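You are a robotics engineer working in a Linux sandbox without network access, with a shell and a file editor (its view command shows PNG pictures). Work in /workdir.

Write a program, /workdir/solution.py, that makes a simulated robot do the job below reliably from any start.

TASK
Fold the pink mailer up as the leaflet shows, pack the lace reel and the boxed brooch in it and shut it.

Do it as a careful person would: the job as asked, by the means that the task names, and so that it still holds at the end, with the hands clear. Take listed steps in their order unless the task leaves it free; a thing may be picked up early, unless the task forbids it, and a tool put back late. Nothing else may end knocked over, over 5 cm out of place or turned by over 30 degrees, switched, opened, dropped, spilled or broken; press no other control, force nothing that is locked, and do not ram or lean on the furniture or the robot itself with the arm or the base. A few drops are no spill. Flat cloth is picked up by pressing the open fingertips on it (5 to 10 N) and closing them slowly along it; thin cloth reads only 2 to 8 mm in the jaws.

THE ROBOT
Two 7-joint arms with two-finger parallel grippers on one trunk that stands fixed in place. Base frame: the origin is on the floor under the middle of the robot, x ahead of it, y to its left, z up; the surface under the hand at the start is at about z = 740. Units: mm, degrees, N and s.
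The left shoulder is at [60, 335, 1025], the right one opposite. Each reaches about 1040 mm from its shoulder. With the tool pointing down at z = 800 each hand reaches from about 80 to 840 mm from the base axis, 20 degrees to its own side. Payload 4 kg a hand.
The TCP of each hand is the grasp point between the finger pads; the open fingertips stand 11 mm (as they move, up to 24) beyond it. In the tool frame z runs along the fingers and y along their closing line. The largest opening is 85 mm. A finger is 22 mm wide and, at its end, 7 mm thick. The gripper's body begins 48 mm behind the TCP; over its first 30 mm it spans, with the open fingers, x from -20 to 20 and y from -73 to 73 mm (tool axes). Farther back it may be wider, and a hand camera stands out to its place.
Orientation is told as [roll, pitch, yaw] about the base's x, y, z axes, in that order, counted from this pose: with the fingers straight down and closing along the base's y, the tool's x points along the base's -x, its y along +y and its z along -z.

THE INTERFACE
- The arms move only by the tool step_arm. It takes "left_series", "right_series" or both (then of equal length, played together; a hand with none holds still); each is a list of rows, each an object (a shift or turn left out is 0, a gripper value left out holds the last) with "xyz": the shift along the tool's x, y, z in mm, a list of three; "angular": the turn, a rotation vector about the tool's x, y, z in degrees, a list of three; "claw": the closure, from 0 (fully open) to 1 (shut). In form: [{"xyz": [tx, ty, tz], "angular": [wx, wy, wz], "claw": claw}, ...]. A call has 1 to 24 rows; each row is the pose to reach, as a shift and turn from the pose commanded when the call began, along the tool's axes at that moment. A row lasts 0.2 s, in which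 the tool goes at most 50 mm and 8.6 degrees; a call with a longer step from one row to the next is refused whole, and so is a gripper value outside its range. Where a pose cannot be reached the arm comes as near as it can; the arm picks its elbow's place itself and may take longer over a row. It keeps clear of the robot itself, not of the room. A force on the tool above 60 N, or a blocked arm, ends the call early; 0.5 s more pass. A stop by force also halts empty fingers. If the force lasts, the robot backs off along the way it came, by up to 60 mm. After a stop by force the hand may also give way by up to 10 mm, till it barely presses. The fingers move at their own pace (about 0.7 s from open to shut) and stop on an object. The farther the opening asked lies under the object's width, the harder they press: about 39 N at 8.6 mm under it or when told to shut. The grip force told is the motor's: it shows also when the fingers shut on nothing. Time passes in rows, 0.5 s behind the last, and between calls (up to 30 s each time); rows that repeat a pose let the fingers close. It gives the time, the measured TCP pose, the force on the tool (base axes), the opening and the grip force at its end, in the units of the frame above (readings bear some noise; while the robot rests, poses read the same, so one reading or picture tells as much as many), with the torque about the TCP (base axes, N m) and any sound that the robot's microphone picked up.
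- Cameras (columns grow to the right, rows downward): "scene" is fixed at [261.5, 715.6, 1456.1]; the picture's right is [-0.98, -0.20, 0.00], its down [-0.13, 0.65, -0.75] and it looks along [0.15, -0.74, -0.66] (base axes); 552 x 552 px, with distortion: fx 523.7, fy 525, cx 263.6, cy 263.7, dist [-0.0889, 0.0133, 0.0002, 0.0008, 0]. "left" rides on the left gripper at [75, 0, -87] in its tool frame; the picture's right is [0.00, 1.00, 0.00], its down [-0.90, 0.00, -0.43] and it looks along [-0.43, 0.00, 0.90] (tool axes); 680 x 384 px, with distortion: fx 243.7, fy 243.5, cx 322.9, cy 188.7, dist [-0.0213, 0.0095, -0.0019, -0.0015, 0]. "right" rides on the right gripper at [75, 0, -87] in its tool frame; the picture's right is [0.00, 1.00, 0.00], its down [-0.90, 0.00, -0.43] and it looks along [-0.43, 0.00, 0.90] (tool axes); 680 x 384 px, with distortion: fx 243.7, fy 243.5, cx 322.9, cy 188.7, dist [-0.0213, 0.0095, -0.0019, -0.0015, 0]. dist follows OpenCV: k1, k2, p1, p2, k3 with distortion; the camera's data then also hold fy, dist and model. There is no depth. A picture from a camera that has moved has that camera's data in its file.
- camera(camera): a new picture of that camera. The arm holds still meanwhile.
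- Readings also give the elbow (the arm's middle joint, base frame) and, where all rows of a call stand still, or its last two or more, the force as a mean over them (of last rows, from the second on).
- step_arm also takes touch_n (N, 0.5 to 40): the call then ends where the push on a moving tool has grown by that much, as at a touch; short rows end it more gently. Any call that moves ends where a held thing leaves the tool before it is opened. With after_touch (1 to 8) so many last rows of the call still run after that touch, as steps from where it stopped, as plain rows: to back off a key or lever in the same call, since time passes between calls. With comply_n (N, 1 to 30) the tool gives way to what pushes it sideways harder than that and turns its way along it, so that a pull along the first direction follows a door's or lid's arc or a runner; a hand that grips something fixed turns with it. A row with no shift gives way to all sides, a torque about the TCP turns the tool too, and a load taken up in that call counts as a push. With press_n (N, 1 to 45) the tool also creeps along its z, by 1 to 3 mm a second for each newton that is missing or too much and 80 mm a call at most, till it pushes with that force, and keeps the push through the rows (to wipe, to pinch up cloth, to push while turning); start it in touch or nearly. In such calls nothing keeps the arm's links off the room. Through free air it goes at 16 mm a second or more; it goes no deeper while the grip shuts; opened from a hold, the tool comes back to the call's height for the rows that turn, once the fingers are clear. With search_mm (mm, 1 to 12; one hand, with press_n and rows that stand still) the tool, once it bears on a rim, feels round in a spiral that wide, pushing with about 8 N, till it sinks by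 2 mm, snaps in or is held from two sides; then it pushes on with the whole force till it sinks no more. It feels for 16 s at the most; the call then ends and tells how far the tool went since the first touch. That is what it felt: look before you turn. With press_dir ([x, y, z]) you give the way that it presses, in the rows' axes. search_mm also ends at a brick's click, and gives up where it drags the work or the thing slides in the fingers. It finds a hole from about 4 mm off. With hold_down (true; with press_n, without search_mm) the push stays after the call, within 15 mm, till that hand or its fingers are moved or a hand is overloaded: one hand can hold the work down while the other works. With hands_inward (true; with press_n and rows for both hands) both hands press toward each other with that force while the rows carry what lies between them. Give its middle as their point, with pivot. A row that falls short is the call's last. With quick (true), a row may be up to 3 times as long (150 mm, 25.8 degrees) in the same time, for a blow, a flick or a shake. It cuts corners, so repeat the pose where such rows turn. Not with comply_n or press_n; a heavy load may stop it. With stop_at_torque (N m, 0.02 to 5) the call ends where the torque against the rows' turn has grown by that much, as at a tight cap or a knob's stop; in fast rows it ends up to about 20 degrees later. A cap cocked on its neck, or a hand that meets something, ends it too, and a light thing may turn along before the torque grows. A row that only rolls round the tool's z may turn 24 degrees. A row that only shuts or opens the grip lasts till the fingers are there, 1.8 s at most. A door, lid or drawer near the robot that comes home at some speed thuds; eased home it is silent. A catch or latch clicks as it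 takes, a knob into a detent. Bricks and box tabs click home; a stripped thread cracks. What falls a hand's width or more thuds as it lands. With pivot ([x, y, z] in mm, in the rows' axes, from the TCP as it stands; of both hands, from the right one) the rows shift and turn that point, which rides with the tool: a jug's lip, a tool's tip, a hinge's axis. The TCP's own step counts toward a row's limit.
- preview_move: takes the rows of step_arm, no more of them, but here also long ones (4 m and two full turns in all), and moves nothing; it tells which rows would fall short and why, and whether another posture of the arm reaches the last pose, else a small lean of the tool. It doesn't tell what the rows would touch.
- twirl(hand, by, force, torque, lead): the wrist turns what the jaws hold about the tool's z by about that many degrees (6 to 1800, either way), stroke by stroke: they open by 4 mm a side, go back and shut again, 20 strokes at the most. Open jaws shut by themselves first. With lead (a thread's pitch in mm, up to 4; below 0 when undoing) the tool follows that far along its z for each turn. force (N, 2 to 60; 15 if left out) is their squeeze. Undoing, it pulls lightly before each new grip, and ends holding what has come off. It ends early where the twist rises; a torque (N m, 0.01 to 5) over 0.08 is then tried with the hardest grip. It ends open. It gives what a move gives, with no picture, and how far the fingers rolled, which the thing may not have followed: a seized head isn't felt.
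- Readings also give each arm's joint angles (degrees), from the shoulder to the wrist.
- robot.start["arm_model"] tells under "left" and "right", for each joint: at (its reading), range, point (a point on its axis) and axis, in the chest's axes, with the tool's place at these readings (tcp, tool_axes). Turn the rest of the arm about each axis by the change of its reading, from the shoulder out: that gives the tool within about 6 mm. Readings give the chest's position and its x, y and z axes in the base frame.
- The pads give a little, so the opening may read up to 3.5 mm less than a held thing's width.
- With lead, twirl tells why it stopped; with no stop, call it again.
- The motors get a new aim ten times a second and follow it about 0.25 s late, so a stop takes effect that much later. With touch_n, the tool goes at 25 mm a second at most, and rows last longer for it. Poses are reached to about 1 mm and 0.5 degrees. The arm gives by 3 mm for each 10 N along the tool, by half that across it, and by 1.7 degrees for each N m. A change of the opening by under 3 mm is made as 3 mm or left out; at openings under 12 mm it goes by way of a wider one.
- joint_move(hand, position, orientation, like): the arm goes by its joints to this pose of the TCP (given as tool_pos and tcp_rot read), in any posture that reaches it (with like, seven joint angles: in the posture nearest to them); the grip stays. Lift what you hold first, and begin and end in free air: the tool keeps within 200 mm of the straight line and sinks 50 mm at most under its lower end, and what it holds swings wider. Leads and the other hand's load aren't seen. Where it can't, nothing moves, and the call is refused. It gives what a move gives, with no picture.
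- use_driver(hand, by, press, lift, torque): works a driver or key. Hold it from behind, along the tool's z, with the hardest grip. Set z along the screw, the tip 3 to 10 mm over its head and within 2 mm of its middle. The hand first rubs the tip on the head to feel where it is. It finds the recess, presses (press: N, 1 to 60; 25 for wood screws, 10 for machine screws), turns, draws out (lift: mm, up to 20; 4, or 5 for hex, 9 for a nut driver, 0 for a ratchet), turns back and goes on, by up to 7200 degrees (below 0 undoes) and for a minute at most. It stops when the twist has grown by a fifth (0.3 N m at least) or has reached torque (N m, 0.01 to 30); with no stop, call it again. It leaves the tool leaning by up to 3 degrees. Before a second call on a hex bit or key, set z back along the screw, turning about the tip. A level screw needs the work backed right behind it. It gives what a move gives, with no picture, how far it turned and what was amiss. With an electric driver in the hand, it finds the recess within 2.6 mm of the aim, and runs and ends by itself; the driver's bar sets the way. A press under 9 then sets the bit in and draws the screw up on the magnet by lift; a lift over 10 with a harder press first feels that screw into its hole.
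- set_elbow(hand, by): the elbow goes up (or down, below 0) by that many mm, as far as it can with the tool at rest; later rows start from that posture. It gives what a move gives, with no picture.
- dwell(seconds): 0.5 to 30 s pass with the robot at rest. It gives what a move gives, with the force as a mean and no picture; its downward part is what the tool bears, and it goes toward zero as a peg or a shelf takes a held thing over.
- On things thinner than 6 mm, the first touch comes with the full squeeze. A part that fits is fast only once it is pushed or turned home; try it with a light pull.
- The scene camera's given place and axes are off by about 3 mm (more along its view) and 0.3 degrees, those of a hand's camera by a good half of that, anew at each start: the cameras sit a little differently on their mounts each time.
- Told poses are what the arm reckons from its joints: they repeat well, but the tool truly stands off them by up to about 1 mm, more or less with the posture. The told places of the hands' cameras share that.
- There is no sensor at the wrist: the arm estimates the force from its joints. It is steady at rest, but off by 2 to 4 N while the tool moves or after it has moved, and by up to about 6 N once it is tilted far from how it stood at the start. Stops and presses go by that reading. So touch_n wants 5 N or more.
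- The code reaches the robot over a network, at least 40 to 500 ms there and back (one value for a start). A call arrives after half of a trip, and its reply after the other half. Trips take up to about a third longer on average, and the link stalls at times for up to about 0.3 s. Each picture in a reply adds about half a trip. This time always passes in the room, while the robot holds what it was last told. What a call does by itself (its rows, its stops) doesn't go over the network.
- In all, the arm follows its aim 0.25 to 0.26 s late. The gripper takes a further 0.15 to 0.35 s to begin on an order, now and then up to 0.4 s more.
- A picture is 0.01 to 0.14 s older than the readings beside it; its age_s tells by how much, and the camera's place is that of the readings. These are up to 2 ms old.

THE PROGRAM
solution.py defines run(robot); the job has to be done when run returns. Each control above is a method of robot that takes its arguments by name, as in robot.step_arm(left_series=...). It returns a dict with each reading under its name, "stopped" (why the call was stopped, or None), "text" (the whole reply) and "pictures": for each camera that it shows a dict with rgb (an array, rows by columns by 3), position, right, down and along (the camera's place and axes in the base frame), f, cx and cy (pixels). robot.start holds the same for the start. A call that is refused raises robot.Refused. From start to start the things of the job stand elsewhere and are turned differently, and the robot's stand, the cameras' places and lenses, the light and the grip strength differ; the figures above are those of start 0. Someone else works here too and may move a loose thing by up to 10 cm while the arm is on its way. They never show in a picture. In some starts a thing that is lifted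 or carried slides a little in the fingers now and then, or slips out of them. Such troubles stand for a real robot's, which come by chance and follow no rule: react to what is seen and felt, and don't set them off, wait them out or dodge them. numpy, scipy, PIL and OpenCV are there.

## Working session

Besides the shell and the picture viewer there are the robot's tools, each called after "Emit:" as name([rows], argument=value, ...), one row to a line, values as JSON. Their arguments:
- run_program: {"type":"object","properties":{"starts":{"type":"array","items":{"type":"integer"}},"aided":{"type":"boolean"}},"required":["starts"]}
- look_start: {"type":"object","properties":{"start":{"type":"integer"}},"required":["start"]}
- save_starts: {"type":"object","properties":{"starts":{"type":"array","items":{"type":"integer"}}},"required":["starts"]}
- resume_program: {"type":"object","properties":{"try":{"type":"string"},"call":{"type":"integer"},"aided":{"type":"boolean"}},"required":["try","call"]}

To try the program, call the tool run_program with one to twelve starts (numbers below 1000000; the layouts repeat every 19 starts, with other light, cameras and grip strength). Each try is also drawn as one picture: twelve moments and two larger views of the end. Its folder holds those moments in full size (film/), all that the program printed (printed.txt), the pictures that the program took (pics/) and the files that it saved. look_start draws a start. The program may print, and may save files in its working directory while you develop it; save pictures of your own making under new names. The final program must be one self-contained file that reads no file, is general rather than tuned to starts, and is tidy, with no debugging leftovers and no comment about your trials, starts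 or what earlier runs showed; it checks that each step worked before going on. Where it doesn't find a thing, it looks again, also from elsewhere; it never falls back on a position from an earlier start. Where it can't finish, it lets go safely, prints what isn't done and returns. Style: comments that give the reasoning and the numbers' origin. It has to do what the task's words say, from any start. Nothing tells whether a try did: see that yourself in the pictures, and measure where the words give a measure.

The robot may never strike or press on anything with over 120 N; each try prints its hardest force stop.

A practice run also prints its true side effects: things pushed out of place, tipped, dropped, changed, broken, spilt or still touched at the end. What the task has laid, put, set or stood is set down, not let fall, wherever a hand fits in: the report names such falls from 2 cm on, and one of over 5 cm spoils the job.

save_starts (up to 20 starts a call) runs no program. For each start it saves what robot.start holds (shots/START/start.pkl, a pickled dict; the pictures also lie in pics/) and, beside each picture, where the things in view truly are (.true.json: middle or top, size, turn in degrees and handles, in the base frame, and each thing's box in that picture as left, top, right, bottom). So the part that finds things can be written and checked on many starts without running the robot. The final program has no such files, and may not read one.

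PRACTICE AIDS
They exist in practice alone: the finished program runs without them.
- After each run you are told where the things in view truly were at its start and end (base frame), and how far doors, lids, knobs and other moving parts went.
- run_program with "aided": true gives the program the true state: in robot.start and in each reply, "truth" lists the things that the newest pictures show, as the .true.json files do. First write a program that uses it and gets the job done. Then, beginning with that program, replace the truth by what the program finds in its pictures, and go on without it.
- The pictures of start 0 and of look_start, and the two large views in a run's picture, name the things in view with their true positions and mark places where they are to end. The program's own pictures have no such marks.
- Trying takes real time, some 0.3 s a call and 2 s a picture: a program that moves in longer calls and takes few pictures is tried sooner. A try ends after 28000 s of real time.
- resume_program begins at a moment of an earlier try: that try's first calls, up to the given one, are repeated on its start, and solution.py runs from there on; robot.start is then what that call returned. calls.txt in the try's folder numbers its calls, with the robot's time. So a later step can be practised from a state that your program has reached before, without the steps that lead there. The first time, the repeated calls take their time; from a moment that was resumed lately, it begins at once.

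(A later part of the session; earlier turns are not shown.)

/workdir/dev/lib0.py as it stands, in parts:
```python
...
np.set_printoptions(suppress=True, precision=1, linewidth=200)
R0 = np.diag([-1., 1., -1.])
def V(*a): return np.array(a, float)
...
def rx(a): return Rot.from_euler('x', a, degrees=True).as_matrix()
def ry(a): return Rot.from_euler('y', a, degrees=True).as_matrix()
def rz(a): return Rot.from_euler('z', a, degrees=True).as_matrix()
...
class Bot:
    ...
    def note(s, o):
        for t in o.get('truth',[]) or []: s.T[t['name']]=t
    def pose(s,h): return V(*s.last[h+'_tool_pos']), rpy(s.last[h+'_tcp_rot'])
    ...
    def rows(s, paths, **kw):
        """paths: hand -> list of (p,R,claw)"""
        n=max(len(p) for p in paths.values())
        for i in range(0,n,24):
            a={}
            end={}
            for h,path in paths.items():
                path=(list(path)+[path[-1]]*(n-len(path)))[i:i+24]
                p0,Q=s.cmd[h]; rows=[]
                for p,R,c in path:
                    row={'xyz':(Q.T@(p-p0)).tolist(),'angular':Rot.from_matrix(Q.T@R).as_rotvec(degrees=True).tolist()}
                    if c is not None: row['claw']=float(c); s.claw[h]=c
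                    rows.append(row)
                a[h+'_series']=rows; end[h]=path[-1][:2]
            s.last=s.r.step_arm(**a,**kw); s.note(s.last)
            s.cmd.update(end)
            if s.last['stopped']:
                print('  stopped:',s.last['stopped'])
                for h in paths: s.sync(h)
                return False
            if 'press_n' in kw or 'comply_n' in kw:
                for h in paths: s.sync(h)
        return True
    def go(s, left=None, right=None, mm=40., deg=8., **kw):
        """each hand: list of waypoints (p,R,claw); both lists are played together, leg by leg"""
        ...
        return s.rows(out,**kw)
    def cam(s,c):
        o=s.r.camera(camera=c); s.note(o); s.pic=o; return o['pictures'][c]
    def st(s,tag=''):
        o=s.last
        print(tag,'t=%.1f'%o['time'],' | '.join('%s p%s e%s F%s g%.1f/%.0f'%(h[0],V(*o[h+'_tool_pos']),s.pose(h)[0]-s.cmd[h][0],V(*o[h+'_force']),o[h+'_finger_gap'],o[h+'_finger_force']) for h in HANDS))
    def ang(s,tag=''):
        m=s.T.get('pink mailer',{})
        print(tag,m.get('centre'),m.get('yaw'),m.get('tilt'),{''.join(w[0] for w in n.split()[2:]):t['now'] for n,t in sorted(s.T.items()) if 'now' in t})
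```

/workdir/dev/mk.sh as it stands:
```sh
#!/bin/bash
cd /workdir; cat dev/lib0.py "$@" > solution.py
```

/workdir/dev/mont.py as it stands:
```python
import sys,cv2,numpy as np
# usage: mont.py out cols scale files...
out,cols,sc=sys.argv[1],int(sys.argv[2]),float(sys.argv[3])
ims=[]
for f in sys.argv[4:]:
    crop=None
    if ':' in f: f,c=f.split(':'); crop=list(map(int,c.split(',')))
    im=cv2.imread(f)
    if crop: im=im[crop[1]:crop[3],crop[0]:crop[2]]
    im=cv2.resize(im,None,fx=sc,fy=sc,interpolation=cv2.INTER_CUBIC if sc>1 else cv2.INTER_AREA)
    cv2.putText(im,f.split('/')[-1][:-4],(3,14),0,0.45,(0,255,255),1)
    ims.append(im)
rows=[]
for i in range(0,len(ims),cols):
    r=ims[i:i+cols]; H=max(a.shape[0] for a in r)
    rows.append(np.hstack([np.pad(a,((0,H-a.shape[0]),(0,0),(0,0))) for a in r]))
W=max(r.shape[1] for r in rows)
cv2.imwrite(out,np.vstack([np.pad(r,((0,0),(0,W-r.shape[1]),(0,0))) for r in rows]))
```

View /workdir/v/a.png

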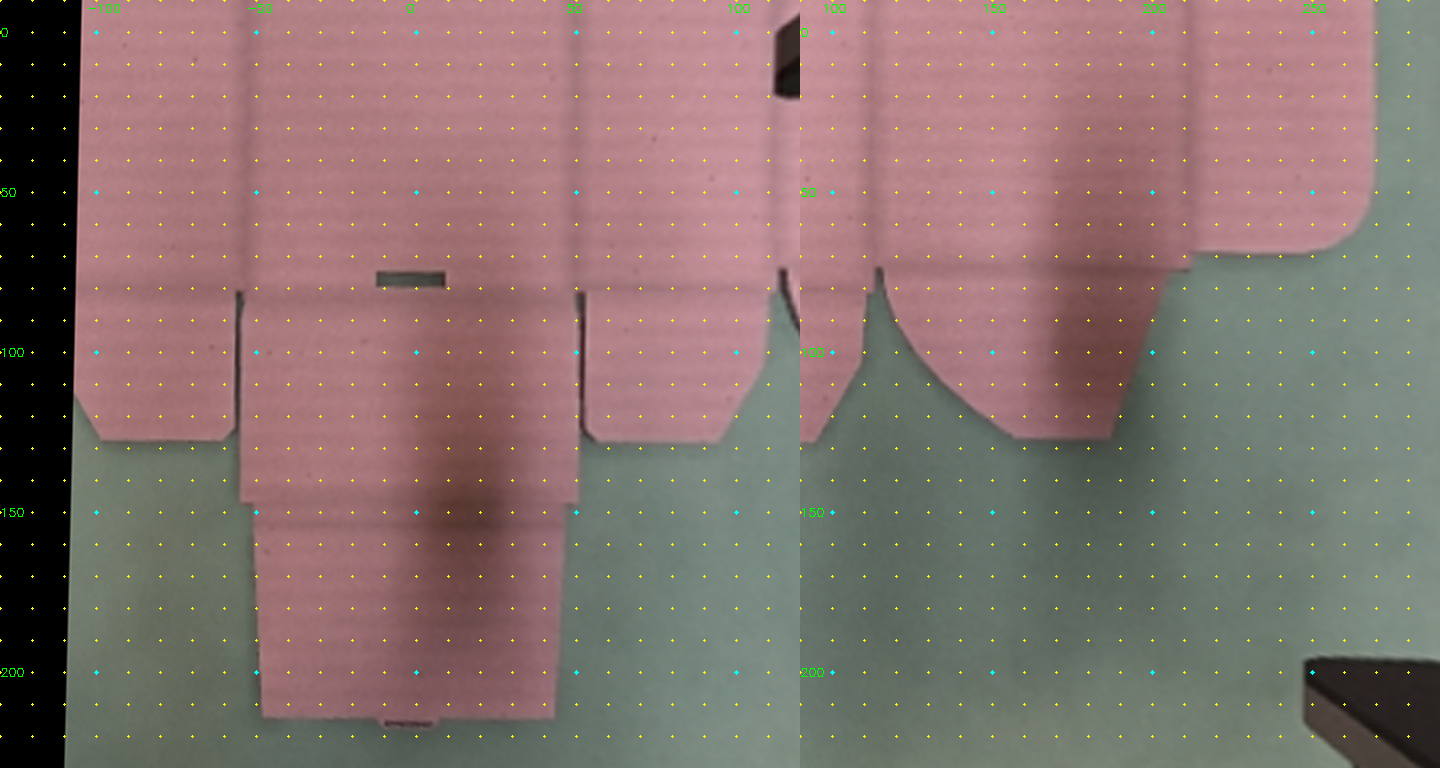

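View /workdir/v/b.png

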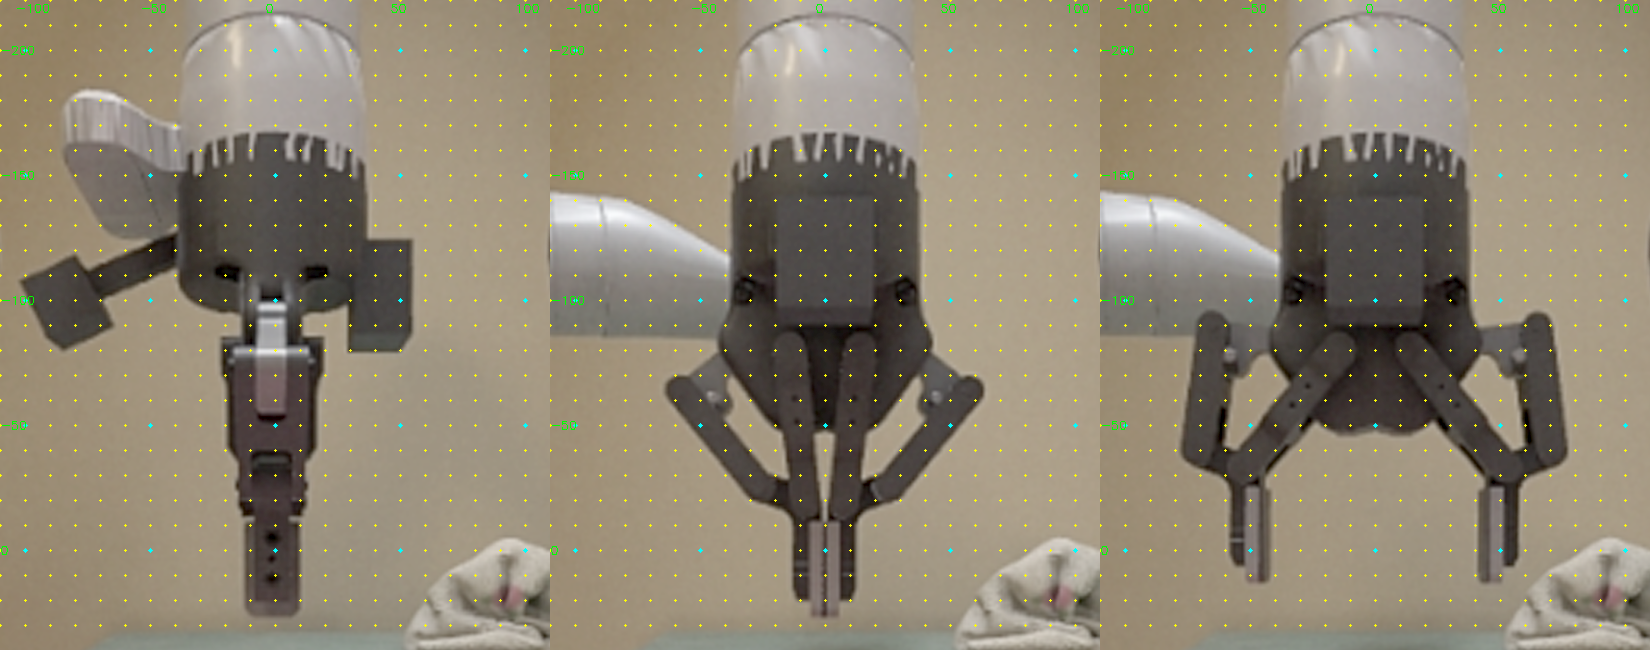

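```bash
cd /workdir; cat >> dev/lib0.py <<'EOF'
TIP=24.
class Fr:
    """mailer frame: origin on the table under the base's middle"""
    def __init__(s,c,yaw): s.c=V(c[0],c[1],740.); s.R=rz(yaw); s.yaw=yaw
    def p(s,*a): return s.c+s.R@V(*a)
    def tip(s,t,R,c=None,ty=0,tx=0,tz=TIP):
        Rw=s.R@R; return (s.p(*t)-Rw@V(tx,ty,tz),Rw,c)
    def inv(s,p): return s.R.T@(np.asarray(p,float)-s.c)
def true_frame(b):
    m=b.T['pink mailer']; return Fr(m['centre'],m['yaw']+90)
EOF
cat > dev/e2.py <<'EOF'
def run(robot):
    b=Bot(robot); M=Fr((376,-24),-1.2)
    RL=rx(-15)@R0
    RR=R0
    b.go(left=M.tip((0,50,60),RL,1), right=M.tip((25,-228,60),RR,1))
    b.go(left=M.tip((0,50,12),RL,1), right=M.tip((25,-228,8),RR,1)); b.st()
    b.go(left=M.tip((0,50,-5),RL,1), mm=2, touch_n=8); b.st('touch'); print(M.inv(b.pose('left')[0]+b.pose('left')[1][:,2]*24))
    b.go(left=(b.cmd['left'][0]-V(0,0,3),None)); b.st()
    b.go(right=M.tip((25,-228,-5),RR,1), mm=2, touch_n=6); b.st('touch'); print(M.inv(b.pose('right')[0]+b.pose('right')[1][:,2]*24))
    print(b.last['text'][:200])
    b.cam('right'); b.cam('scene')
    b.go(right=M.tip((25,-228,1),RR,1), mm=2); b.st()
    for y in (-224,-222,-221,-220):
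        b.go(right=M.tip((25,y,1),RR,1), mm=2); b.st(y); b.ang()
    for z in (3,6,10,20):
        b.go(right=M.tip((25,-220+z*z/200,z),RR,1), mm=2); b.st(z); b.ang()
    b.cam('right'); b.cam('scene'); b.ang()
EOF
dev/mk.sh dev/e2.py
```

```text
(no output)
```

Emit:
run_program(starts=[0], aided=true)

```text
start 0: the program ran to its end; ended at 23 s after 18 calls; force stops 0; side effects: mailer is still touched; picture: runs/003_start0/film.png
truly, at the start (base frame, mm): pink mailer middle [376.0, -24.0, 741.0], turned -91.0 degrees; lace reel middle [366.0, 316.0, 749.0], turned -76.0 degrees; pink mailer inside top [380.0, -24.0, 743.0], turned -91.0 degrees; boxed brooch middle [427.0, -339.0, 749.0], turned 124.0 degrees; pink mailer right back ear middle [455.0, -128.0, 741.0], turned to 0.0 degrees (shut 90.0, open 0.0); pink mailer right inner wall middle [373.0, -208.0, 741.0], turned to -0.0 degrees (shut 90.0, open 0.0); pink mailer right lid wing middle [538.0, -122.0, 741.0], turned to 0.0 degrees (shut 90.0, open 0.0); pink mailer right wall top middle [373.0, -174.0, 741.0], turned to -0.0 degrees (shut 90.0, open 0.0); pink mailer left inner wall middle [379.0, 160.0, 741.0], turned to -0.0 degrees (shut 90.0, open 0.0); pink mailer left wall top middle [378.0, 126.0, 741.0], turned to -0.0 degrees (shut 90.0, open 0.0); pink mailer left back ear middle [459.0, 77.0, 741.0], turned to 0.0 degrees (shut 90.0, open 0.0); pink mailer left outer wall middle [378.0, 91.0, 741.0], turned to -0.0 degrees (shut 90.0, open 0.0); pink mailer right outer wall middle [374.0, -139.0, 741.0], turned to -0.0 degrees (shut 90.0, open 0.0); pink mailer left lid wing middle [542.0, 68.0, 741.0], turned to 0.0 degrees (shut 90.0, open 0.0); pink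 mailer left front ear middle [296.0, 80.0, 741.0], turned to -0.0 degrees (shut 90.0, open 0.0); pink mailer back wall middle [459.0, -26.0, 741.0], turned to -0.0 degrees (shut 90.0, open 0.0)
truly, at the end (base frame, mm): pink mailer middle [376.0, -24.0, 741.0], turned -91.0 degrees; lace reel middle [366.0, 316.0, 749.0], turned -76.0 degrees; pink mailer inside top [380.0, -24.0, 743.0], turned -91.0 degrees; boxed brooch middle [427.0, -339.0, 749.0], turned 124.0 degrees; pink mailer right inner wall middle [373.0, -208.0, 742.0], turned to -0.0 degrees (shut 90.0, open 0.0); pink mailer left outer wall middle [378.0, 91.0, 742.0], turned to 0.0 degrees (shut 90.0, open 0.0); pink mailer right wall top middle [373.0, -174.0, 742.0], turned to -0.0 degrees (shut 90.0, open 0.0); pink mailer left back ear middle [459.0, 77.0, 742.0], turned to 0.0 degrees (shut 90.0, open 0.0); pink mailer left wall top middle [378.0, 126.0, 742.0], turned to -0.0 degrees (shut 90.0, open 0.0); pink mailer left front ear middle [296.0, 80.0, 742.0], turned to 0.0 degrees (shut 90.0, open 0.0); pink mailer back wall middle [459.0, -26.0, 741.0], turned to 0.0 degrees (shut 90.0, open 0.0); pink mailer front wall middle [293.0, -23.0, 742.0], turned to 0.0 degrees (shut 90.0, open 0.0); pink mailer right outer wall middle [374.0, -139.0, 742.0], turned to 0.0 degrees (shut 90.0, open 0.0); pink mailer left inner wall middle [379.0, 159.0, 742.0], turned to -0.0 degrees (shut 90.0, open 0.0); pink mailer right back ear middle [455.0, -128.0, 742.0], turned to -0.0 degrees (shut 90.0, open 0.0); pink mailer right front ear middle [292.0, -125.0, 742.0], turned to -0.0 degrees (shut 90.0, open 0.0)
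truly, parts that move: pink mailer right back ear turns from 90 (shut) to 0 (open) degrees: 0 at the start, 0 to 0 on the way, -0 at the end; pink mailer right inner wall turns from 90 (shut) to 0 (open) degrees: -0 at the start, -0 to -0 on the way, -0 at the end; pink mailer right lid wing turns from 90 (shut) to 0 (open) degrees: 0 at the start, 0 to 0 on the way, 0 at the end; pink mailer right wall top turns from 90 (shut) to 0 (open) degrees: -0 at the start, -0 to -0 on the way, -0 at the end; pink mailer left inner wall turns from 90 (shut) to 0 (open) degrees: -0 at the start, -0 to -0 on the way, -0 at the end; pink mailer left wall top turns from 90 (shut) to 0 (open) degrees: -0 at the start, -0 to -0 on the way, -0 at the end; pink mailer left back ear turns from 90 (shut) to 0 (open) degrees: 0 at the start, 0 to 0 on the way, 0 at the end; pink mailer left outer wall turns from 90 (shut) to 0 (open) degrees: -0 at the start, -0 to -0 on the way, 0 at the end
 e[0.6 0.4 0. ] F[-1.1 -0.2  1.2] g0.0/28
 [376.0, -24.0, 741.0] -91.0 0 {'bw': 0.0, 'fw': 0.0, 'lbe': 0.0, 'lfe': 0.0, 'liw': -0.0, 'llw': 0.0, 'low': 0.0, 'lwt': -0.0, 'rbe': -0.0, 'rfe': -0.0, 'riw': -0.0, 'rlw': 0.0, 'row': 0.0, 'rwt': -0.0}
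-221 t=14.9 l p[378.2  32.5 767.2] e[0. 0. 3.] F[0.3 0.9 0.4] g0.0/31 | r p[ 396.5 -245.1  765.1] e[0.1 0.4 0.1] F[ 0.1 -0.9  0.6] g0.0/28
 [376.0, -24.0, 741.0] -91.0 0 {'bw': 0.0, 'fw': 0.0, 'lbe': 0.0, 'lfe': 0.0, 'liw': -0.0, 'llw': 0.0, 'low': 0.0, 'lwt': -0.0, 'rbe': -0.0, 'rfe': -0.0, 'riw': -0.0, 'rlw': 0.0, 'row': 0.0, 'rwt': -0.0}
-220 t=15.9 l p[378.2  32.5 767.2] e[0. 0. 3.] F[0.3 1.  0.2] g0.0/31 | r p[ 396.4 -244.4  765.4] e[0.  0.1 0.4] F[-0.7 -0.8  2.7] g0.0/28
 [376.0, -24.0, 741.0] -91.0 0 {'bw': 0.0, 'fw': 0.0, 'lbe': 0.0, 'lfe': 0.0, 'liw': -0.0, 'llw': 0.0, 'low': 0.0, 'lwt': -0.0, 'rbe': -0.0, 'rfe': -0.0, 'riw': -0.0, 'rlw': 0.0, 'row': 0.0, 'rwt': -0.0}
3 t=17.2 l p[378.2  32.5 767.2] e[0. 0. 3.] F[0.1 1.  0.2] g0.0/31 | r p[ 396.2 -244.1  767. ] e[-0.2  0.3  0. ] F[ 0.5 -0.3  0.6] g0.0/29
 [376.0, -24.0, 741.0] -91.0 0 {'bw': 0.0, 'fw': 0.0, 'lbe': 0.0, 'lfe': 0.0, 'liw': -0.0, 'llw': 0.0, 'low': 0.0, 'lwt': -0.0, 'rbe': 0.0, 'rfe': -0.0, 'riw': -0.0, 'rlw': 0.0, 'row': 0.0, 'rwt': -0.0}
6 t=18.4 l p[378.2  32.5 767.2] e[0. 0. 3.] F[0.3 1.1 0.4] g0.0/30 | r p[ 396.8 -244.2  770.4] e[0.4 0.1 0.4] F[0.4 0.6 1.5] g0.0/28
 [376.0, -24.0, 741.0] -91.0 0 {'bw': 0.0, 'fw': 0.0, 'lbe': 0.0, 'lfe': 0.0, 'liw': -0.0, 'llw': 0.0, 'low': 0.0, 'lwt': -0.0, 'rbe': -0.0, 'rfe': -0.0, 'riw': -0.0, 'rlw': 0.0, 'row': 0.0, 'rwt': -0.0}
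10 t=19.9 l p[378.2  32.5 767.2] e[0. 0. 3.] F[0.3 1.1 0.2] g0.0/31 | r p[ 396.7 -244.2  773.6] e[ 0.3 -0.2 -0.4] F[-2.1  1.6 -0.6] g0.0/28
 [376.0, -24.0, 741.0] -91.0 0 {'bw': 0.0, 'fw': 0.0, 'lbe': 0.0, 'lfe': 0.0, 'liw': -0.0, 'llw': 0.0, 'low': 0.0, 'lwt': -0.0, 'rbe': -0.0, 'rfe': -0.0, 'riw': -0.0, 'rlw': 0.0, 'row': 0.0, 'rwt': -0.0}
20 t=22.0 l p[378.2  32.5 767.2] e[0. 0. 3.] F[0.4 0.9 0.1] g0.0/31 | r p[ 396.5 -242.2  784. ] e[0.1 0.3 0. ] F[-1.1  0.8  0.7] g0.0/28
 [376.0, -24.0, 741.0] -91.0 0 {'bw': 0.0, 'fw': 0.0, 'lbe': 0.0, 'lfe': 0.0, 'liw': -0.0, 'llw': 0.0, 'low': 0.0, 'lwt': -0.0, 'rbe': -0.0, 'rfe': -0.0, 'riw': -0.0, 'rlw': 0.0, 'row': 0.0, 'rwt': -0.0}
 [376.0, -24.0, 741.0] -91.0 0 {'bw': 0.0, 'fw': 0.0, 'lbe': 0.0, 'lfe': 0.0, 'liw': -0.0, 'llw': 0.0, 'low': 0.0, 'lwt': -0.0, 'rbe': -0.0, 'rfe': -0.0, 'riw': -0.0, 'rlw': 0.0, 'row': 0.0, 'rwt': -0.0}
```

```bash
cd /workdir/runs/003_start0; head -20 printed.txt | cut -c1-200; python3 /workdir/dev/mont.py /workdir/v/a.png 2 1 $(ls pics/*right.png | tail -2)
```

```text
 t=3.6 l p[377.5  31.9 774.9] e[ 0.3 -0.3 -0.3] F[-0.8  0.2 -0.7] g0.0/31 | r p[ 395.4 -252.5  772.3] e[-0.8 -0.   0.3] F[0.8 0.5 0.7] g0.0/28
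  stopped: stopped in row 8 (left hand): the force on the tool changed by as much as was asked; the commanded pose now lies on the row's line, as far along as the tool got
touch t=6.0 l p[378.2  32.5 767.2] e[0. 0. 0.] F[0.5 1.6 1.1] g0.0/31 | r p[ 395.5 -252.6  772.5] e[-0.7 -0.1  0.5] F[1.3 0.1 1.1] g0.0/29
[ 1.1 50.3  4. ]
 t=7.2 l p[378.2  32.5 766.7] e[0.  0.  2.5] F[-0.5  2.4  5. ] g0.0/31 | r p[ 395.5 -252.6  772.5] e[-0.7 -0.1  0.5] F[1.4 0.2 1.2] g0.0/28
  stopped: stopped in row 7 (right hand): the force on the tool changed by as much as was asked; the commanded pose now lies on the row's line, as far along as the tool got
touch t=9.3 l p[378.2  32.5 767.2] e[0. 0. 3.] F[0.2 1.  0.2] g0.0/31 | r p[ 395.2 -252.7  763.7] e[0. 0. 0.] F[-0.2 -0.6  2.8] g0.0/29
[  23.9 -228.2   -0.3]
time: 9.3
left_tool_pos: [378.2, 32.5, 767.2]
left_tcp_rot: [-15.1, -0.1, -1.1]
left_force: [0.2, 1.0, 0.2]
left_ft_torque: [-0.18, 0.06, 0.01]
left_finger_gap: 0.0
left_finger_force: 30.9
left_joint 
 t=11.5 l p[378.2  32.5 767.2] e[0. 0. 3.] F[0.6 0.8 0.2] g0.0/30 | r p[ 396.5 -252.5  765. ] e[ 0.3 -0.   0. ] F[-1.5  0.5  1.8] g0.0/28
-224 t=12.8 l p[378.2  32.5 767.2] e[0. 0. 3.] F[0.2 1.1 0.3] g0.0/30 | r p[ 396.2 -248.3  764.7] e[-0.1  0.2 -0.3] F[ 0.9 -1.   1.5] g0.0/29
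 [376.0, -24.0, 741.0] -91.0 0 {'bw': 0.0, 'fw': 0.0, 'lbe': 0.0, 'lfe': 0.0, 'liw': -0.0, 'llw': 0.0, 'low': 0.0, 'lwt': -0.0, 'rbe': -0.0, 'rfe': -0.0, 'riw': -0.0, 'rlw': 0.0, 'row': 0.0, 'rwt': -0
-222 t=13.8 l p[378.2  32.5 767.2] e[0. 0. 3.] F[0.4 0.8 0.1] g0.0/30 | r p[ 396.9 -246.1  765. ] e[0.6 0.4 0. ] F[-1.1 -0.2  1.2] g0.0/28
```

View /workdir/v/a.png

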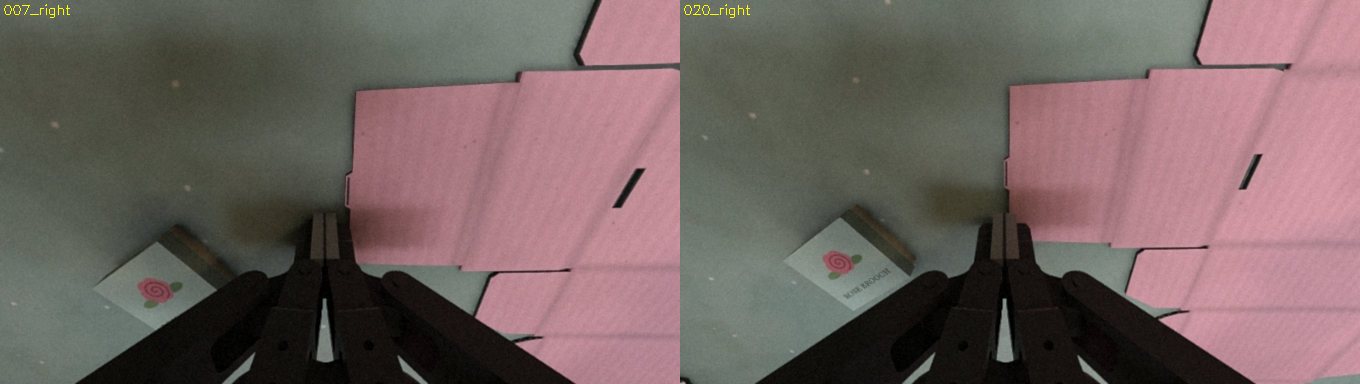

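```bash
cd /workdir; python3 - <<'EOF'
s=open('dev/lib0.py').read()
s=s.replace("R0 = np.diag","""_LOG=open('log.txt','w')
import builtins
def print(*a): builtins.print(*a,file=_LOG,flush=True)
R0 = np.diag""",1)
s=s.replace("print('  stopped:',s.last['stopped'])","print('  stopped:',s.last['stopped'][:90])")
s=s.replace("""{''.join(w[0] for w in n.split()[2:]):t['now'] for n,t in sorted(s.T.items()) if 'now' in t})""","""' '.join('%s=%.0f'%(''.join(w[0] for w in n.split()[2:]),t['now']) for n,t in sorted(s.T.items()) if abs(t.get('now',0))>0.5))""")
s=s.replace("""    def cam(s,c):""","""    def press(s,h,n,rows=3,hold=True,**kw):
        p,R=s.cmd[h]
        return s.rows({h:[(p,R,None)]*rows},press_n=n,hold_down=hold,**kw)
    def cam(s,c):""")
open('dev/lib0.py','w').write(s)
EOF
cat > dev/e2.py <<'EOF'
def run(robot):
    b=Bot(robot); M=Fr((376,-24),-1.2)
    RL=rx(-15)@R0
    RR=R0
    b.go(left=M.tip((0,50,60),RL,1), right=M.tip((25,-228,60),RR,1))
    b.go(left=M.tip((0,50,6),RL,1), right=M.tip((25,-228,3),RR,1)); b.st()
    b.press('left',20); b.st('press'); print(b.last['text'][-300:])
    b.go(right=M.tip((25,-228,0.8),RR,1), mm=2); b.st()
    for y in (-222,-221,-220,-219,-218):
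        b.go(right=M.tip((25,y,0.8),RR,1), mm=2); b.st(y); b.ang()
    for z in (3,6,10,20):
        b.go(right=M.tip((25,-218+z*z/200,z),RR,1), mm=2); b.st(z); b.ang()
    b.cam('right'); b.cam('scene'); b.ang()
EOF
dev/mk.sh dev/e2.py
cat > dev/L <<'EOF'
#!/bin/bash
d=$(ls -d /workdir/runs/* | tail -1); echo $d; cat $d/log.txt | cut -c1-220
EOF
chmod +x dev/L
```

```text
(no output)
```

Emit:
run_program(starts=[0], aided=true)

```text
start 0: the program ran to its end; ended at 19 s after 15 calls; force stops 0; side effects: mailer is still touched; picture: runs/004_start0/film.png
truly, at the start (base frame, mm): pink mailer middle [376.0, -24.0, 741.0], turned -91.0 degrees; lace reel middle [366.0, 316.0, 749.0], turned -76.0 degrees; pink mailer inside top [380.0, -24.0, 743.0], turned -91.0 degrees; boxed brooch middle [427.0, -339.0, 749.0], turned 124.0 degrees; pink mailer right back ear middle [455.0, -128.0, 741.0], turned to 0.0 degrees (shut 90.0, open 0.0); pink mailer right inner wall middle [373.0, -208.0, 741.0], turned to -0.0 degrees (shut 90.0, open 0.0); pink mailer right lid wing middle [538.0, -122.0, 741.0], turned to 0.0 degrees (shut 90.0, open 0.0); pink mailer right wall top middle [373.0, -174.0, 741.0], turned to -0.0 degrees (shut 90.0, open 0.0); pink mailer left inner wall middle [379.0, 160.0, 741.0], turned to -0.0 degrees (shut 90.0, open 0.0); pink mailer left wall top middle [378.0, 126.0, 741.0], turned to -0.0 degrees (shut 90.0, open 0.0); pink mailer left back ear middle [459.0, 77.0, 741.0], turned to 0.0 degrees (shut 90.0, open 0.0); pink mailer left outer wall middle [378.0, 91.0, 741.0], turned to -0.0 degrees (shut 90.0, open 0.0); pink mailer right outer wall middle [374.0, -139.0, 741.0], turned to -0.0 degrees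 (shut 90.0, open 0.0); pink mailer left lid wing middle [542.0, 68.0, 741.0], turned to 0.0 degrees (shut 90.0, open 0.0); pink mailer left front ear middle [296.0, 80.0, 741.0], turned to -0.0 degrees (shut 90.0, open 0.0); pink mailer back wall middle [459.0, -26.0, 741.0], turned to -0.0 degrees (shut 90.0, open 0.0)
truly, at the end (base frame, mm): pink mailer middle [376.0, -25.0, 741.0], turned -91.0 degrees; lace reel middle [366.0, 316.0, 749.0], turned -76.0 degrees; pink mailer inside top [380.0, -25.0, 743.0], turned -91.0 degrees; boxed brooch middle [427.0, -339.0, 749.0], turned 124.0 degrees; pink mailer right inner wall middle [373.0, -209.0, 742.0], turned to -0.0 degrees (shut 90.0, open 0.0); pink mailer left outer wall middle [378.0, 90.0, 741.0], turned to 0.0 degrees (shut 90.0, open 0.0); pink mailer right wall top middle [373.0, -175.0, 742.0], turned to -0.0 degrees (shut 90.0, open 0.0); pink mailer left back ear middle [459.0, 76.0, 742.0], turned to 0.0 degrees (shut 90.0, open 0.0); pink mailer left wall top middle [379.0, 125.0, 742.0], turned to -0.0 degrees (shut 90.0, open 0.0); pink mailer left front ear middle [296.0, 79.0, 742.0], turned to 0.0 degrees (shut 90.0, open 0.0); pink mailer back wall middle [459.0, -26.0, 741.0], turned to 0.0 degrees (shut 90.0, open 0.0); pink mailer front wall middle [293.0, -24.0, 742.0], turned to 0.0 degrees (shut 90.0, open 0.0); pink mailer right outer wall middle [374.0, -140.0, 742.0], turned to 0.0 degrees (shut 90.0, open 0.0); pink mailer left inner wall middle [379.0, 159.0, 742.0], turned to -0.0 degrees (shut 90.0, open 0.0); pink mailer right back ear middle [456.0, -129.0, 742.0], turned to -0.0 degrees (shut 90.0, open 0.0); pink mailer right front ear middle [293.0, -126.0, 742.0],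 turned to -0.0 degrees (shut 90.0, open 0.0)
truly, parts that move: pink mailer right back ear turns from 90 (shut) to 0 (open) degrees: 0 at the start, 0 to 0 on the way, -0 at the end; pink mailer right inner wall turns from 90 (shut) to 0 (open) degrees: -0 at the start, -0 to -0 on the way, -0 at the end; pink mailer right lid wing turns from 90 (shut) to 0 (open) degrees: 0 at the start, 0 to 0 on the way, 0 at the end; pink mailer right wall top turns from 90 (shut) to 0 (open) degrees: -0 at the start, -0 to -0 on the way, -0 at the end; pink mailer left inner wall turns from 90 (shut) to 0 (open) degrees: -0 at the start, -0 to -0 on the way, -0 at the end; pink mailer left wall top turns from 90 (shut) to 0 (open) degrees: -0 at the start, -0 to -0 on the way, -0 at the end; pink mailer left back ear turns from 90 (shut) to 0 (open) degrees: 0 at the start, 0 to 0 on the way, 0 at the end; pink mailer left outer wall turns from 90 (shut) to 0 (open) degrees: -0 at the start, -0 to -0 on the way, 0 at the end
```

```bash
/workdir/dev/L
```

```text
/workdir/runs/004_start0
 t=3.6 l p[377.8  32.  769.2] e[ 0.6 -0.2  0. ] F[-1.   0.2 -1. ] g0.0/31 | r p[ 396.2 -252.3  766.9] e[-0.   0.2 -0.1] F[0.7 0.1 0.5] g0.0/28
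press t=5.0 l p[378.2  31.5 766.5] e[0. 0. 0.] F[-2.6  6.3 18.7] g0.0/31 | r p[ 396.2 -252.6  767.5] e[-0.  -0.1  0.5] F[0.2 0.1 0.3] g0.0/28
_finger_force: 28.3
right_joint angles: [-13.8, 41.1, -37.1, 124.6, 50.6, 30.7, 116.3]
right_elbow: [324.1, -402.0, 1343.9]
left joints allow a turn about the tool's z of: [90.0, -360.0]
chest position: [-0.4, 0.0, 1024.9]
chest axes: [[1.0, 0.0, 0.0003], [0.0, 1.0, -0.0001], [-0.0003, 0.0001, 1.0]]
 t=6.3 l p[378.2  31.4 766.5] e[ 0.  -0.1  0. ] F[-2.5  6.1 18.6] g0.0/31 | r p[ 395.8 -252.6  764.9] e[-0.4 -0.1  0.1] F[0.8 0.6 1.1] g0.0/29
-222 t=7.7 l p[378.3  31.3 766.5] e[ 0.1 -0.2  0. ] F[-2.4  6.1 18.8] g0.0/31 | r p[ 396.3 -246.4  765.4] e[-0.   0.1  0.6] F[ 0.4 -1.1  0.8] g0.0/28
 [376.0, -25.0, 741.0] -91.0 0 
-221 t=8.8 l p[378.3  31.3 766.5] e[ 0.1 -0.2  0. ] F[-2.3  5.8 18.7] g0.0/31 | r p[ 395.7 -245.4  765.3] e[-0.7  0.1  0.5] F[-0.7 -0.3  0. ] g0.0/29
 [376.0, -25.0, 741.0] -91.0 0 
-220 t=9.9 l p[378.3  31.2 766.5] e[ 0.1 -0.3  0. ] F[-2.3  5.7 18.4] g0.0/31 | r p[ 396.2 -245.   765.4] e[-0.2 -0.5  0.6] F[-0.2 -2.9  3.4] g0.0/28
 [376.0, -25.0, 741.0] -91.0 0 
-219 t=10.9 l p[378.3  31.2 766.5] e[ 0.1 -0.3  0. ] F[-2.4  5.9 18.7] g0.0/31 | r p[ 396.2 -244.5  765.8] e[-0.2 -1.   1. ] F[ 1.2 -4.   5.6] g0.0/29
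 [376.0, -25.0, 741.0] -91.0 0 
-218 t=11.9 l p[378.3  31.2 766.5] e[ 0.1 -0.3  0. ] F[-2.2  5.7 18.5] g0.0/31 | r p[ 396.2 -243.9  766.4] e[-0.2 -1.4  1.6] F[ 1.4 -3.2  5.1] g0.0/28
 [376.0, -25.0, 741.0] -91.0 0 
3 t=13.2 l p[378.3  31.1 766.5] e[ 0.1 -0.4  0. ] F[-2.2  5.6 18.6] g0.0/31 | r p[ 395.5 -242.7  766.9] e[-0.9 -0.3 -0.1] F[-0.9 -1.2  1.1] g0.0/28
 [376.0, -25.0, 741.0] -91.0 0 
6 t=14.4 l p[378.4  31.1 766.5] e[ 0.2 -0.4  0. ] F[-2.3  5.7 18.8] g0.0/31 | r p[ 395.8 -242.5  770.3] e[-0.6 -0.2  0.3] F[-1.6  1.   1. ] g0.0/29
 [376.0, -25.0, 741.0] -91.0 0 
10 t=16.0 l p[378.4  31.  766.5] e[ 0.2 -0.5  0. ] F[-2.1  5.4 18.7] g0.0/31 | r p[ 396.7 -242.3  774.1] e[ 0.3 -0.3  0.1] F[-0.5 -0.1 -0.8] g0.0/28
 [376.0, -25.0, 741.0] -91.0 0 
20 t=18.0 l p[378.3  31.  766.4] e[ 0.1 -0.5 -0.1] F[-2.   5.1 18.3] g0.0/31 | r p[ 395.9 -240.5  783.9] e[-0.6 -0.  -0.1] F[-0.2 -0.4 -0.1] g0.0/28
 [376.0, -25.0, 741.0] -91.0 0 
 [376.0, -25.0, 741.0] -91.0 0 
```

```bash
cd /workdir; cat > dev/e2.py <<'EOF'
def run(robot):
    b=Bot(robot); M=Fr((376,-24.5),-1.2)
    RL=rx(-15)@R0
    b.go(left=M.tip((0,50,60),RL,1), right=M.tip((25,-228,60),R0,1))
    b.go(left=M.tip((0,50,6),RL,1))
    b.press('left',25); b.st('press')
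    def trial(name,R,c,**k):
        print('==',name)
        T=lambda y,z: M.tip((25,y,z),R,c,**k)
        b.go(right=[T(-222,40)]); b.go(right=[T(-222,5)]); b.go(right=T(-222,-1),mm=2); b.st('down')
        b.go(right=T(-215,-1),mm=2); b.st('at')
        b.go(right=T(-211,-1),mm=1); b.st('in')
        b.go(right=T(-211,2),mm=1); b.st('up2'); b.ang()
        b.go(right=T(-210,12),mm=2); b.st('up12'); b.ang(); b.cam('right'); b.ang()
        b.go(right=T(-230,12),mm=10); b.ang()
    trial('xface',rz(-90)@R0,1,tx=-11)
    trial('xface lean over',rx(-10)@rz(-90)@R0,1,tx=-11)
    trial('outer lean over',rx(-10)@R0,1,ty=7)
    trial('inner',rx(5)@R0,0,ty=-42.6,tz=11)
EOF
dev/mk.sh dev/e2.py; python3 -c "
exec(open('dev/lib0.py').read())
print=builtins.print
print(rz(-90)@R0, rx(-10)@R0)"; rm -f log.txt
```

```text
[[-0.  1.  0.]
 [ 1.  0.  0.]
 [ 0.  0. -1.]] [[-1.   0.   0. ]
 [ 0.   1.  -0.2]
 [ 0.  -0.2 -1. ]]
```

Emit:
run_program(starts=[0], aided=true)

```text
start 0: the program ran to its end; ended at 59 s after 39 calls; force stops 0; side effects: mailer is still touched; picture: runs/005_start0/film.png
truly, at the start (base frame, mm): pink mailer middle [376.0, -24.0, 741.0], turned -91.0 degrees; lace reel middle [366.0, 316.0, 749.0], turned -76.0 degrees; pink mailer inside top [380.0, -24.0, 743.0], turned -91.0 degrees; boxed brooch middle [427.0, -339.0, 749.0], turned 124.0 degrees; pink mailer right back ear middle [455.0, -128.0, 741.0], turned to 0.0 degrees (shut 90.0, open 0.0); pink mailer right inner wall middle [373.0, -208.0, 741.0], turned to -0.0 degrees (shut 90.0, open 0.0); pink mailer right lid wing middle [538.0, -122.0, 741.0], turned to 0.0 degrees (shut 90.0, open 0.0); pink mailer right wall top middle [373.0, -174.0, 741.0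], turned to -0.0 degrees (shut 90.0, open 0.0); pink mailer left inner wall middle [379.0, 160.0, 741.0], turned to -0.0 degrees (shut 90.0, open 0.0); pink mailer left wall top middle [378.0, 126.0, 741.0], turned to -0.0 degrees (shut 90.0, open 0.0); pink mailer left back ear middle [459.0, 77.0, 741.0], turned to 0.0 degrees (shut 90.0, open 0.0); pink mailer left outer wall middle [378.0, 91.0, 741.0], turned to -0.0 degrees (shut 90.0, open 0.0); pink mailer right outer wall middle [374.0, -139.0, 741.0], turned to -0.0 degrees (shut 90.0, open 0.0); pink mailer left lid wing middle [542.0, 68.0, 741.0], turned to 0.0 degrees (shut 90.0, open 0.0); pink mailer left front ear middle [296.0, 80.0, 741.0], turned to -0.0 degrees (shut 90.0, open 0.0); pink mailer back wall middle [459.0, -26.0, 741.0], turned to -0.0 degrees (shut 90.0, open 0.0)
truly, at the end (base frame, mm): pink mailer middle [376.0, -25.0, 741.0], turned -91.0 degrees; lace reel middle [366.0, 316.0, 749.0], turned -76.0 degrees; pink mailer inside top [380.0, -26.0, 743.0], turned -91.0 degrees; boxed brooch middle [427.0, -339.0, 749.0], turned 124.0 degrees; pink mailer right inner wall middle [373.0, -209.0, 743.0], turned to 0.8 degrees (shut 90.0, open 0.0); pink mailer right wall top middle [374.0, -175.0, 742.0], turned to 0.7 degrees (shut 90.0, open 0.0); pink mailer left outer wall middle [378.0, 90.0, 742.0], turned to 0.1 degrees (shut 90.0, open 0.0); pink mailer right outer wall middle [374.0, -140.0, 742.0], turned to 0.2 degrees (shut 90.0, open 0.0); pink mailer left back ear middle [460.0, 76.0, 742.0], turned to 0.0 degrees (shut 90.0, open 0.0); pink mailer left wall top middle [379.0, 124.0, 742.0], turned to -0.0 degrees (shut 90.0, open 0.0); pink mailer left front ear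 middle [297.0, 79.0, 742.0], turned to 0.0 degrees (shut 90.0, open 0.0); pink mailer back wall middle [459.0, -27.0, 741.0], turned to 0.0 degrees (shut 90.0, open 0.0); pink mailer front wall middle [294.0, -24.0, 742.0], turned to 0.0 degrees (shut 90.0, open 0.0); pink mailer right back ear middle [456.0, -129.0, 742.0], turned to 0.0 degrees (shut 90.0, open 0.0); pink mailer left inner wall middle [380.0, 158.0, 742.0], turned to -0.0 degrees (shut 90.0, open 0.0); pink mailer right front ear middle [293.0, -126.0, 742.0], turned to -0.0 degrees (shut 90.0, open 0.0)
truly, parts that move: pink mailer right back ear turns from 90 (shut) to 0 (open) degrees: 0 at the start, 0 to 0 on the way, 0 at the end; pink mailer right inner wall turns from 90 (shut) to 0 (open) degrees: -0 at the start, -0 to 4.4 on the way, 0.8 at the end; pink mailer right lid wing turns from 90 (shut) to 0 (open) degrees: 0 at the start, 0 to 0 on the way, 0 at the end; pink mailer right wall top turns from 90 (shut) to 0 (open) degrees: -0 at the start, -0.1 to 4.5 on the way, 0.7 at the end; pink mailer left inner wall turns from 90 (shut) to 0 (open) degrees: -0 at the start, -0 to -0 on the way, -0 at the end; pink mailer left wall top turns from 90 (shut) to 0 (open) degrees: -0 at the start, -0 to -0 on the way, -0 at the end; pink mailer left back ear turns from 90 (shut) to 0 (open) degrees: 0 at the start, 0 to 0 on the way, 0 at the end; pink mailer left outer wall turns from 90 (shut) to 0 (open) degrees: -0 at the start, -0 to 0.1 on the way, 0.1 at the end
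```

```bash
/workdir/dev/L | sed 's/ l p.*|//'
```

```text
/workdir/runs/005_start0
press t=4.8 r p[ 395.3 -252.9  824.2] e[-0.9  0.1  0.2] F[0.7 0.6 0.8] g0.0/28
== xface
down t=10.7 r p[ 396.1 -235.9  766.6] e[-0.5  0.1  3.6] F[-1.2  0.6  9. ] g0.0/30
at t=12.3 r p[ 396.6 -232.6  766.8] e[-0.1 -3.6  3.8] F[ 0.1 -5.6 10.9] g0.0/29
in t=14.0 r p[ 396.6 -228.4  766.7] e[-0.2 -3.4  3.7] F[-1.3 -5.3 11.5] g0.0/29
up2 t=15.4 r p[ 396.2 -226.   766.9] e[-0.6 -1.   0.9] F[-0.7 -1.1  3.5] g0.0/29
 [376.0, -25.0, 741.0] -91.0 0 
up12 t=17.4 r p[ 397.  -224.   775.8] e[ 0.2 -0.  -0.2] F[-0.6  0.1 -0.1] g0.0/28
 [376.0, -25.0, 741.0] -91.0 0 
 [376.0, -25.0, 741.0] -91.0 0 
 [376.0, -25.0, 741.0] -91.0 0 
== xface lean over
down t=23.0 r p[ 395.9 -232.8  767.6] e[-0.8 -0.8  6.9] F[-3.3 -1.2 19.3] g0.0/29
at t=24.6 r p[ 396.4 -230.9  767.8] e[-0.4 -5.9  7.1] F[ -1.8 -10.9  21.3] g0.0/29
in t=26.3 r p[ 396.7 -226.6  767.9] e[-0.2 -5.6  7.2] F[ -1.  -12.8  18.8] g0.0/29
up2 t=27.8 r p[ 396.9 -224.1  768. ] e[ 0.  -3.1  4.3] F[-1.2 -6.6 11.1] g0.0/29
 [376.0, -25.0, 741.0] -91.0 0 
up12 t=29.9 r p[ 397.  -220.4  773.8] e[ 0.1 -0.4  0.1] F[-0.9 -1.8  0. ] g0.0/28
 [376.0, -25.0, 741.0] -91.0 0 
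 [376.0, -25.0, 741.0] -91.0 0 
 [376.0, -25.0, 741.0] -91.0 0 
== outer lean over
down t=37.6 r p[ 396.  -249.9  764.1] e[-0.3 -0.2  0.2] F[-0.3  0.7  3.2] g0.0/28
at t=39.3 r p[ 396.5 -242.7  764.5] e[0.1 0.  0.6] F[-0.9 -0.8  0.5] g0.0/28
in t=40.9 r p[ 396.  -241.7  764.4] e[-0.5 -3.   0.5] F[ 0.  -6.   0.5] g0.0/28
up2 t=42.4 r p[ 395.8 -241.6  766.4] e[-0.7 -2.9 -0.5] F[-0.1 -3.5  0.8] g0.0/28
 [376.0, -25.0, 741.0] -91.0 0 row=1
up12 t=44.4 r p[ 396.  -240.5  776.9] e[-0.5 -2.8  0. ] F[ 0.2 -4.8 -1.2] g0.0/29
 [376.0, -25.0, 741.0] -91.0 0 riw=4 row=1 rwt=4
 [376.0, -25.0, 741.0] -91.0 0 riw=4 row=1 rwt=4
 [376.0, -25.0, 741.0] -91.0 0 riw=1 rwt=1
== inner
down t=50.2 r p[ 397.  -205.5  754.5] e[-0.2  0.   0.8] F[-0.9  1.7  5.7] g85.3/1
at t=51.9 r p[ 397.  -198.9  754.3] e[-0.4 -0.4  0.6] F[-1.3 -2.7  5.3] g85.3/3
in t=53.5 r p[ 397.1 -198.2  754.2] e[-0.3 -3.7  0.5] F[-0.8 -6.2  4.1] g85.3/2
up2 t=55.0 r p[ 397.1 -198.2  756.5] e[-0.3 -3.7 -0.2] F[ 0.8 -5.8  0.8] g85.3/2
 [376.0, -25.0, 741.0] -91.0 0 riw=1 row=1 rwt=1
up12 t=57.1 r p[ 396.9 -197.2  766.3] e[-0.6 -3.7 -0.4] F[ 0.2 -4.7 -0.6] g85.3/1
 [376.0, -25.0, 741.0] -91.0 0 riw=4 row=3 rwt=4
 [376.0, -25.0, 741.0] -91.0 0 riw=4 row=3 rwt=4
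 [376.0, -25.0, 741.0] -91.0 0 riw=1 rwt=1
```

```bash
cd /workdir; cat > dev/e3.py <<'EOF'
def run(robot):
    b=Bot(robot); M=Fr((376,-24.5),-1.2)
    RL=rx(-25)@R0
    R=ry(-5)@rz(90)@R0   # tool y = -x ; camera to -y
    print(R)
    T=lambda x,z: M.tip((x,-35,z),R,0,ty=42.6,tz=11)
    b.go(left=M.tip((30,70,60),RL,1), right=T(-122,60))
    b.go(left=M.tip((30,70,8),RL,1)); b.cam('right'); b.cam('left')
    b.press('left',25); b.st('press')
    b.go(right=[T(-122,5)]); b.go(right=[T(-120,-0.5),T(-111,-0.5)],mm=2); b.st('in'); b.ang()
    b.go(right=[T(-111,5),T(-110,12),T(-107,20)],mm=3); b.st('up'); b.ang()
    def arc(a):
        a=np.radians(a)
        if a<=np.pi/2: return T(-51.5-62*np.cos(a)-1.4*np.sin(a),62*np.sin(a)-12)
        return T(-51.5-50*np.cos(a)-1.4*np.sin(a),1.4+50*np.sin(a)-1.4*np.cos(a))
    lo=30
    for top in (45,70,90,110,130):
        b.go(right=[arc(a) for a in range(lo,top+1,5)],mm=8); b.st(top); b.ang('held')
        if top==110: b.cam('scene')
        b.go(right=[arc(a) for a in range(top,19,-5)],mm=8); b.ang('free'); lo=20
        b.last=robot.dwell(seconds=5); b.note(b.last); b.ang('5s')
    b.last=robot.dwell(seconds=30); b.note(b.last); b.ang('35s')
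    b.cam('right'); b.cam('scene')
EOF
dev/mk.sh dev/e3.py
```

```text
(no output)
```

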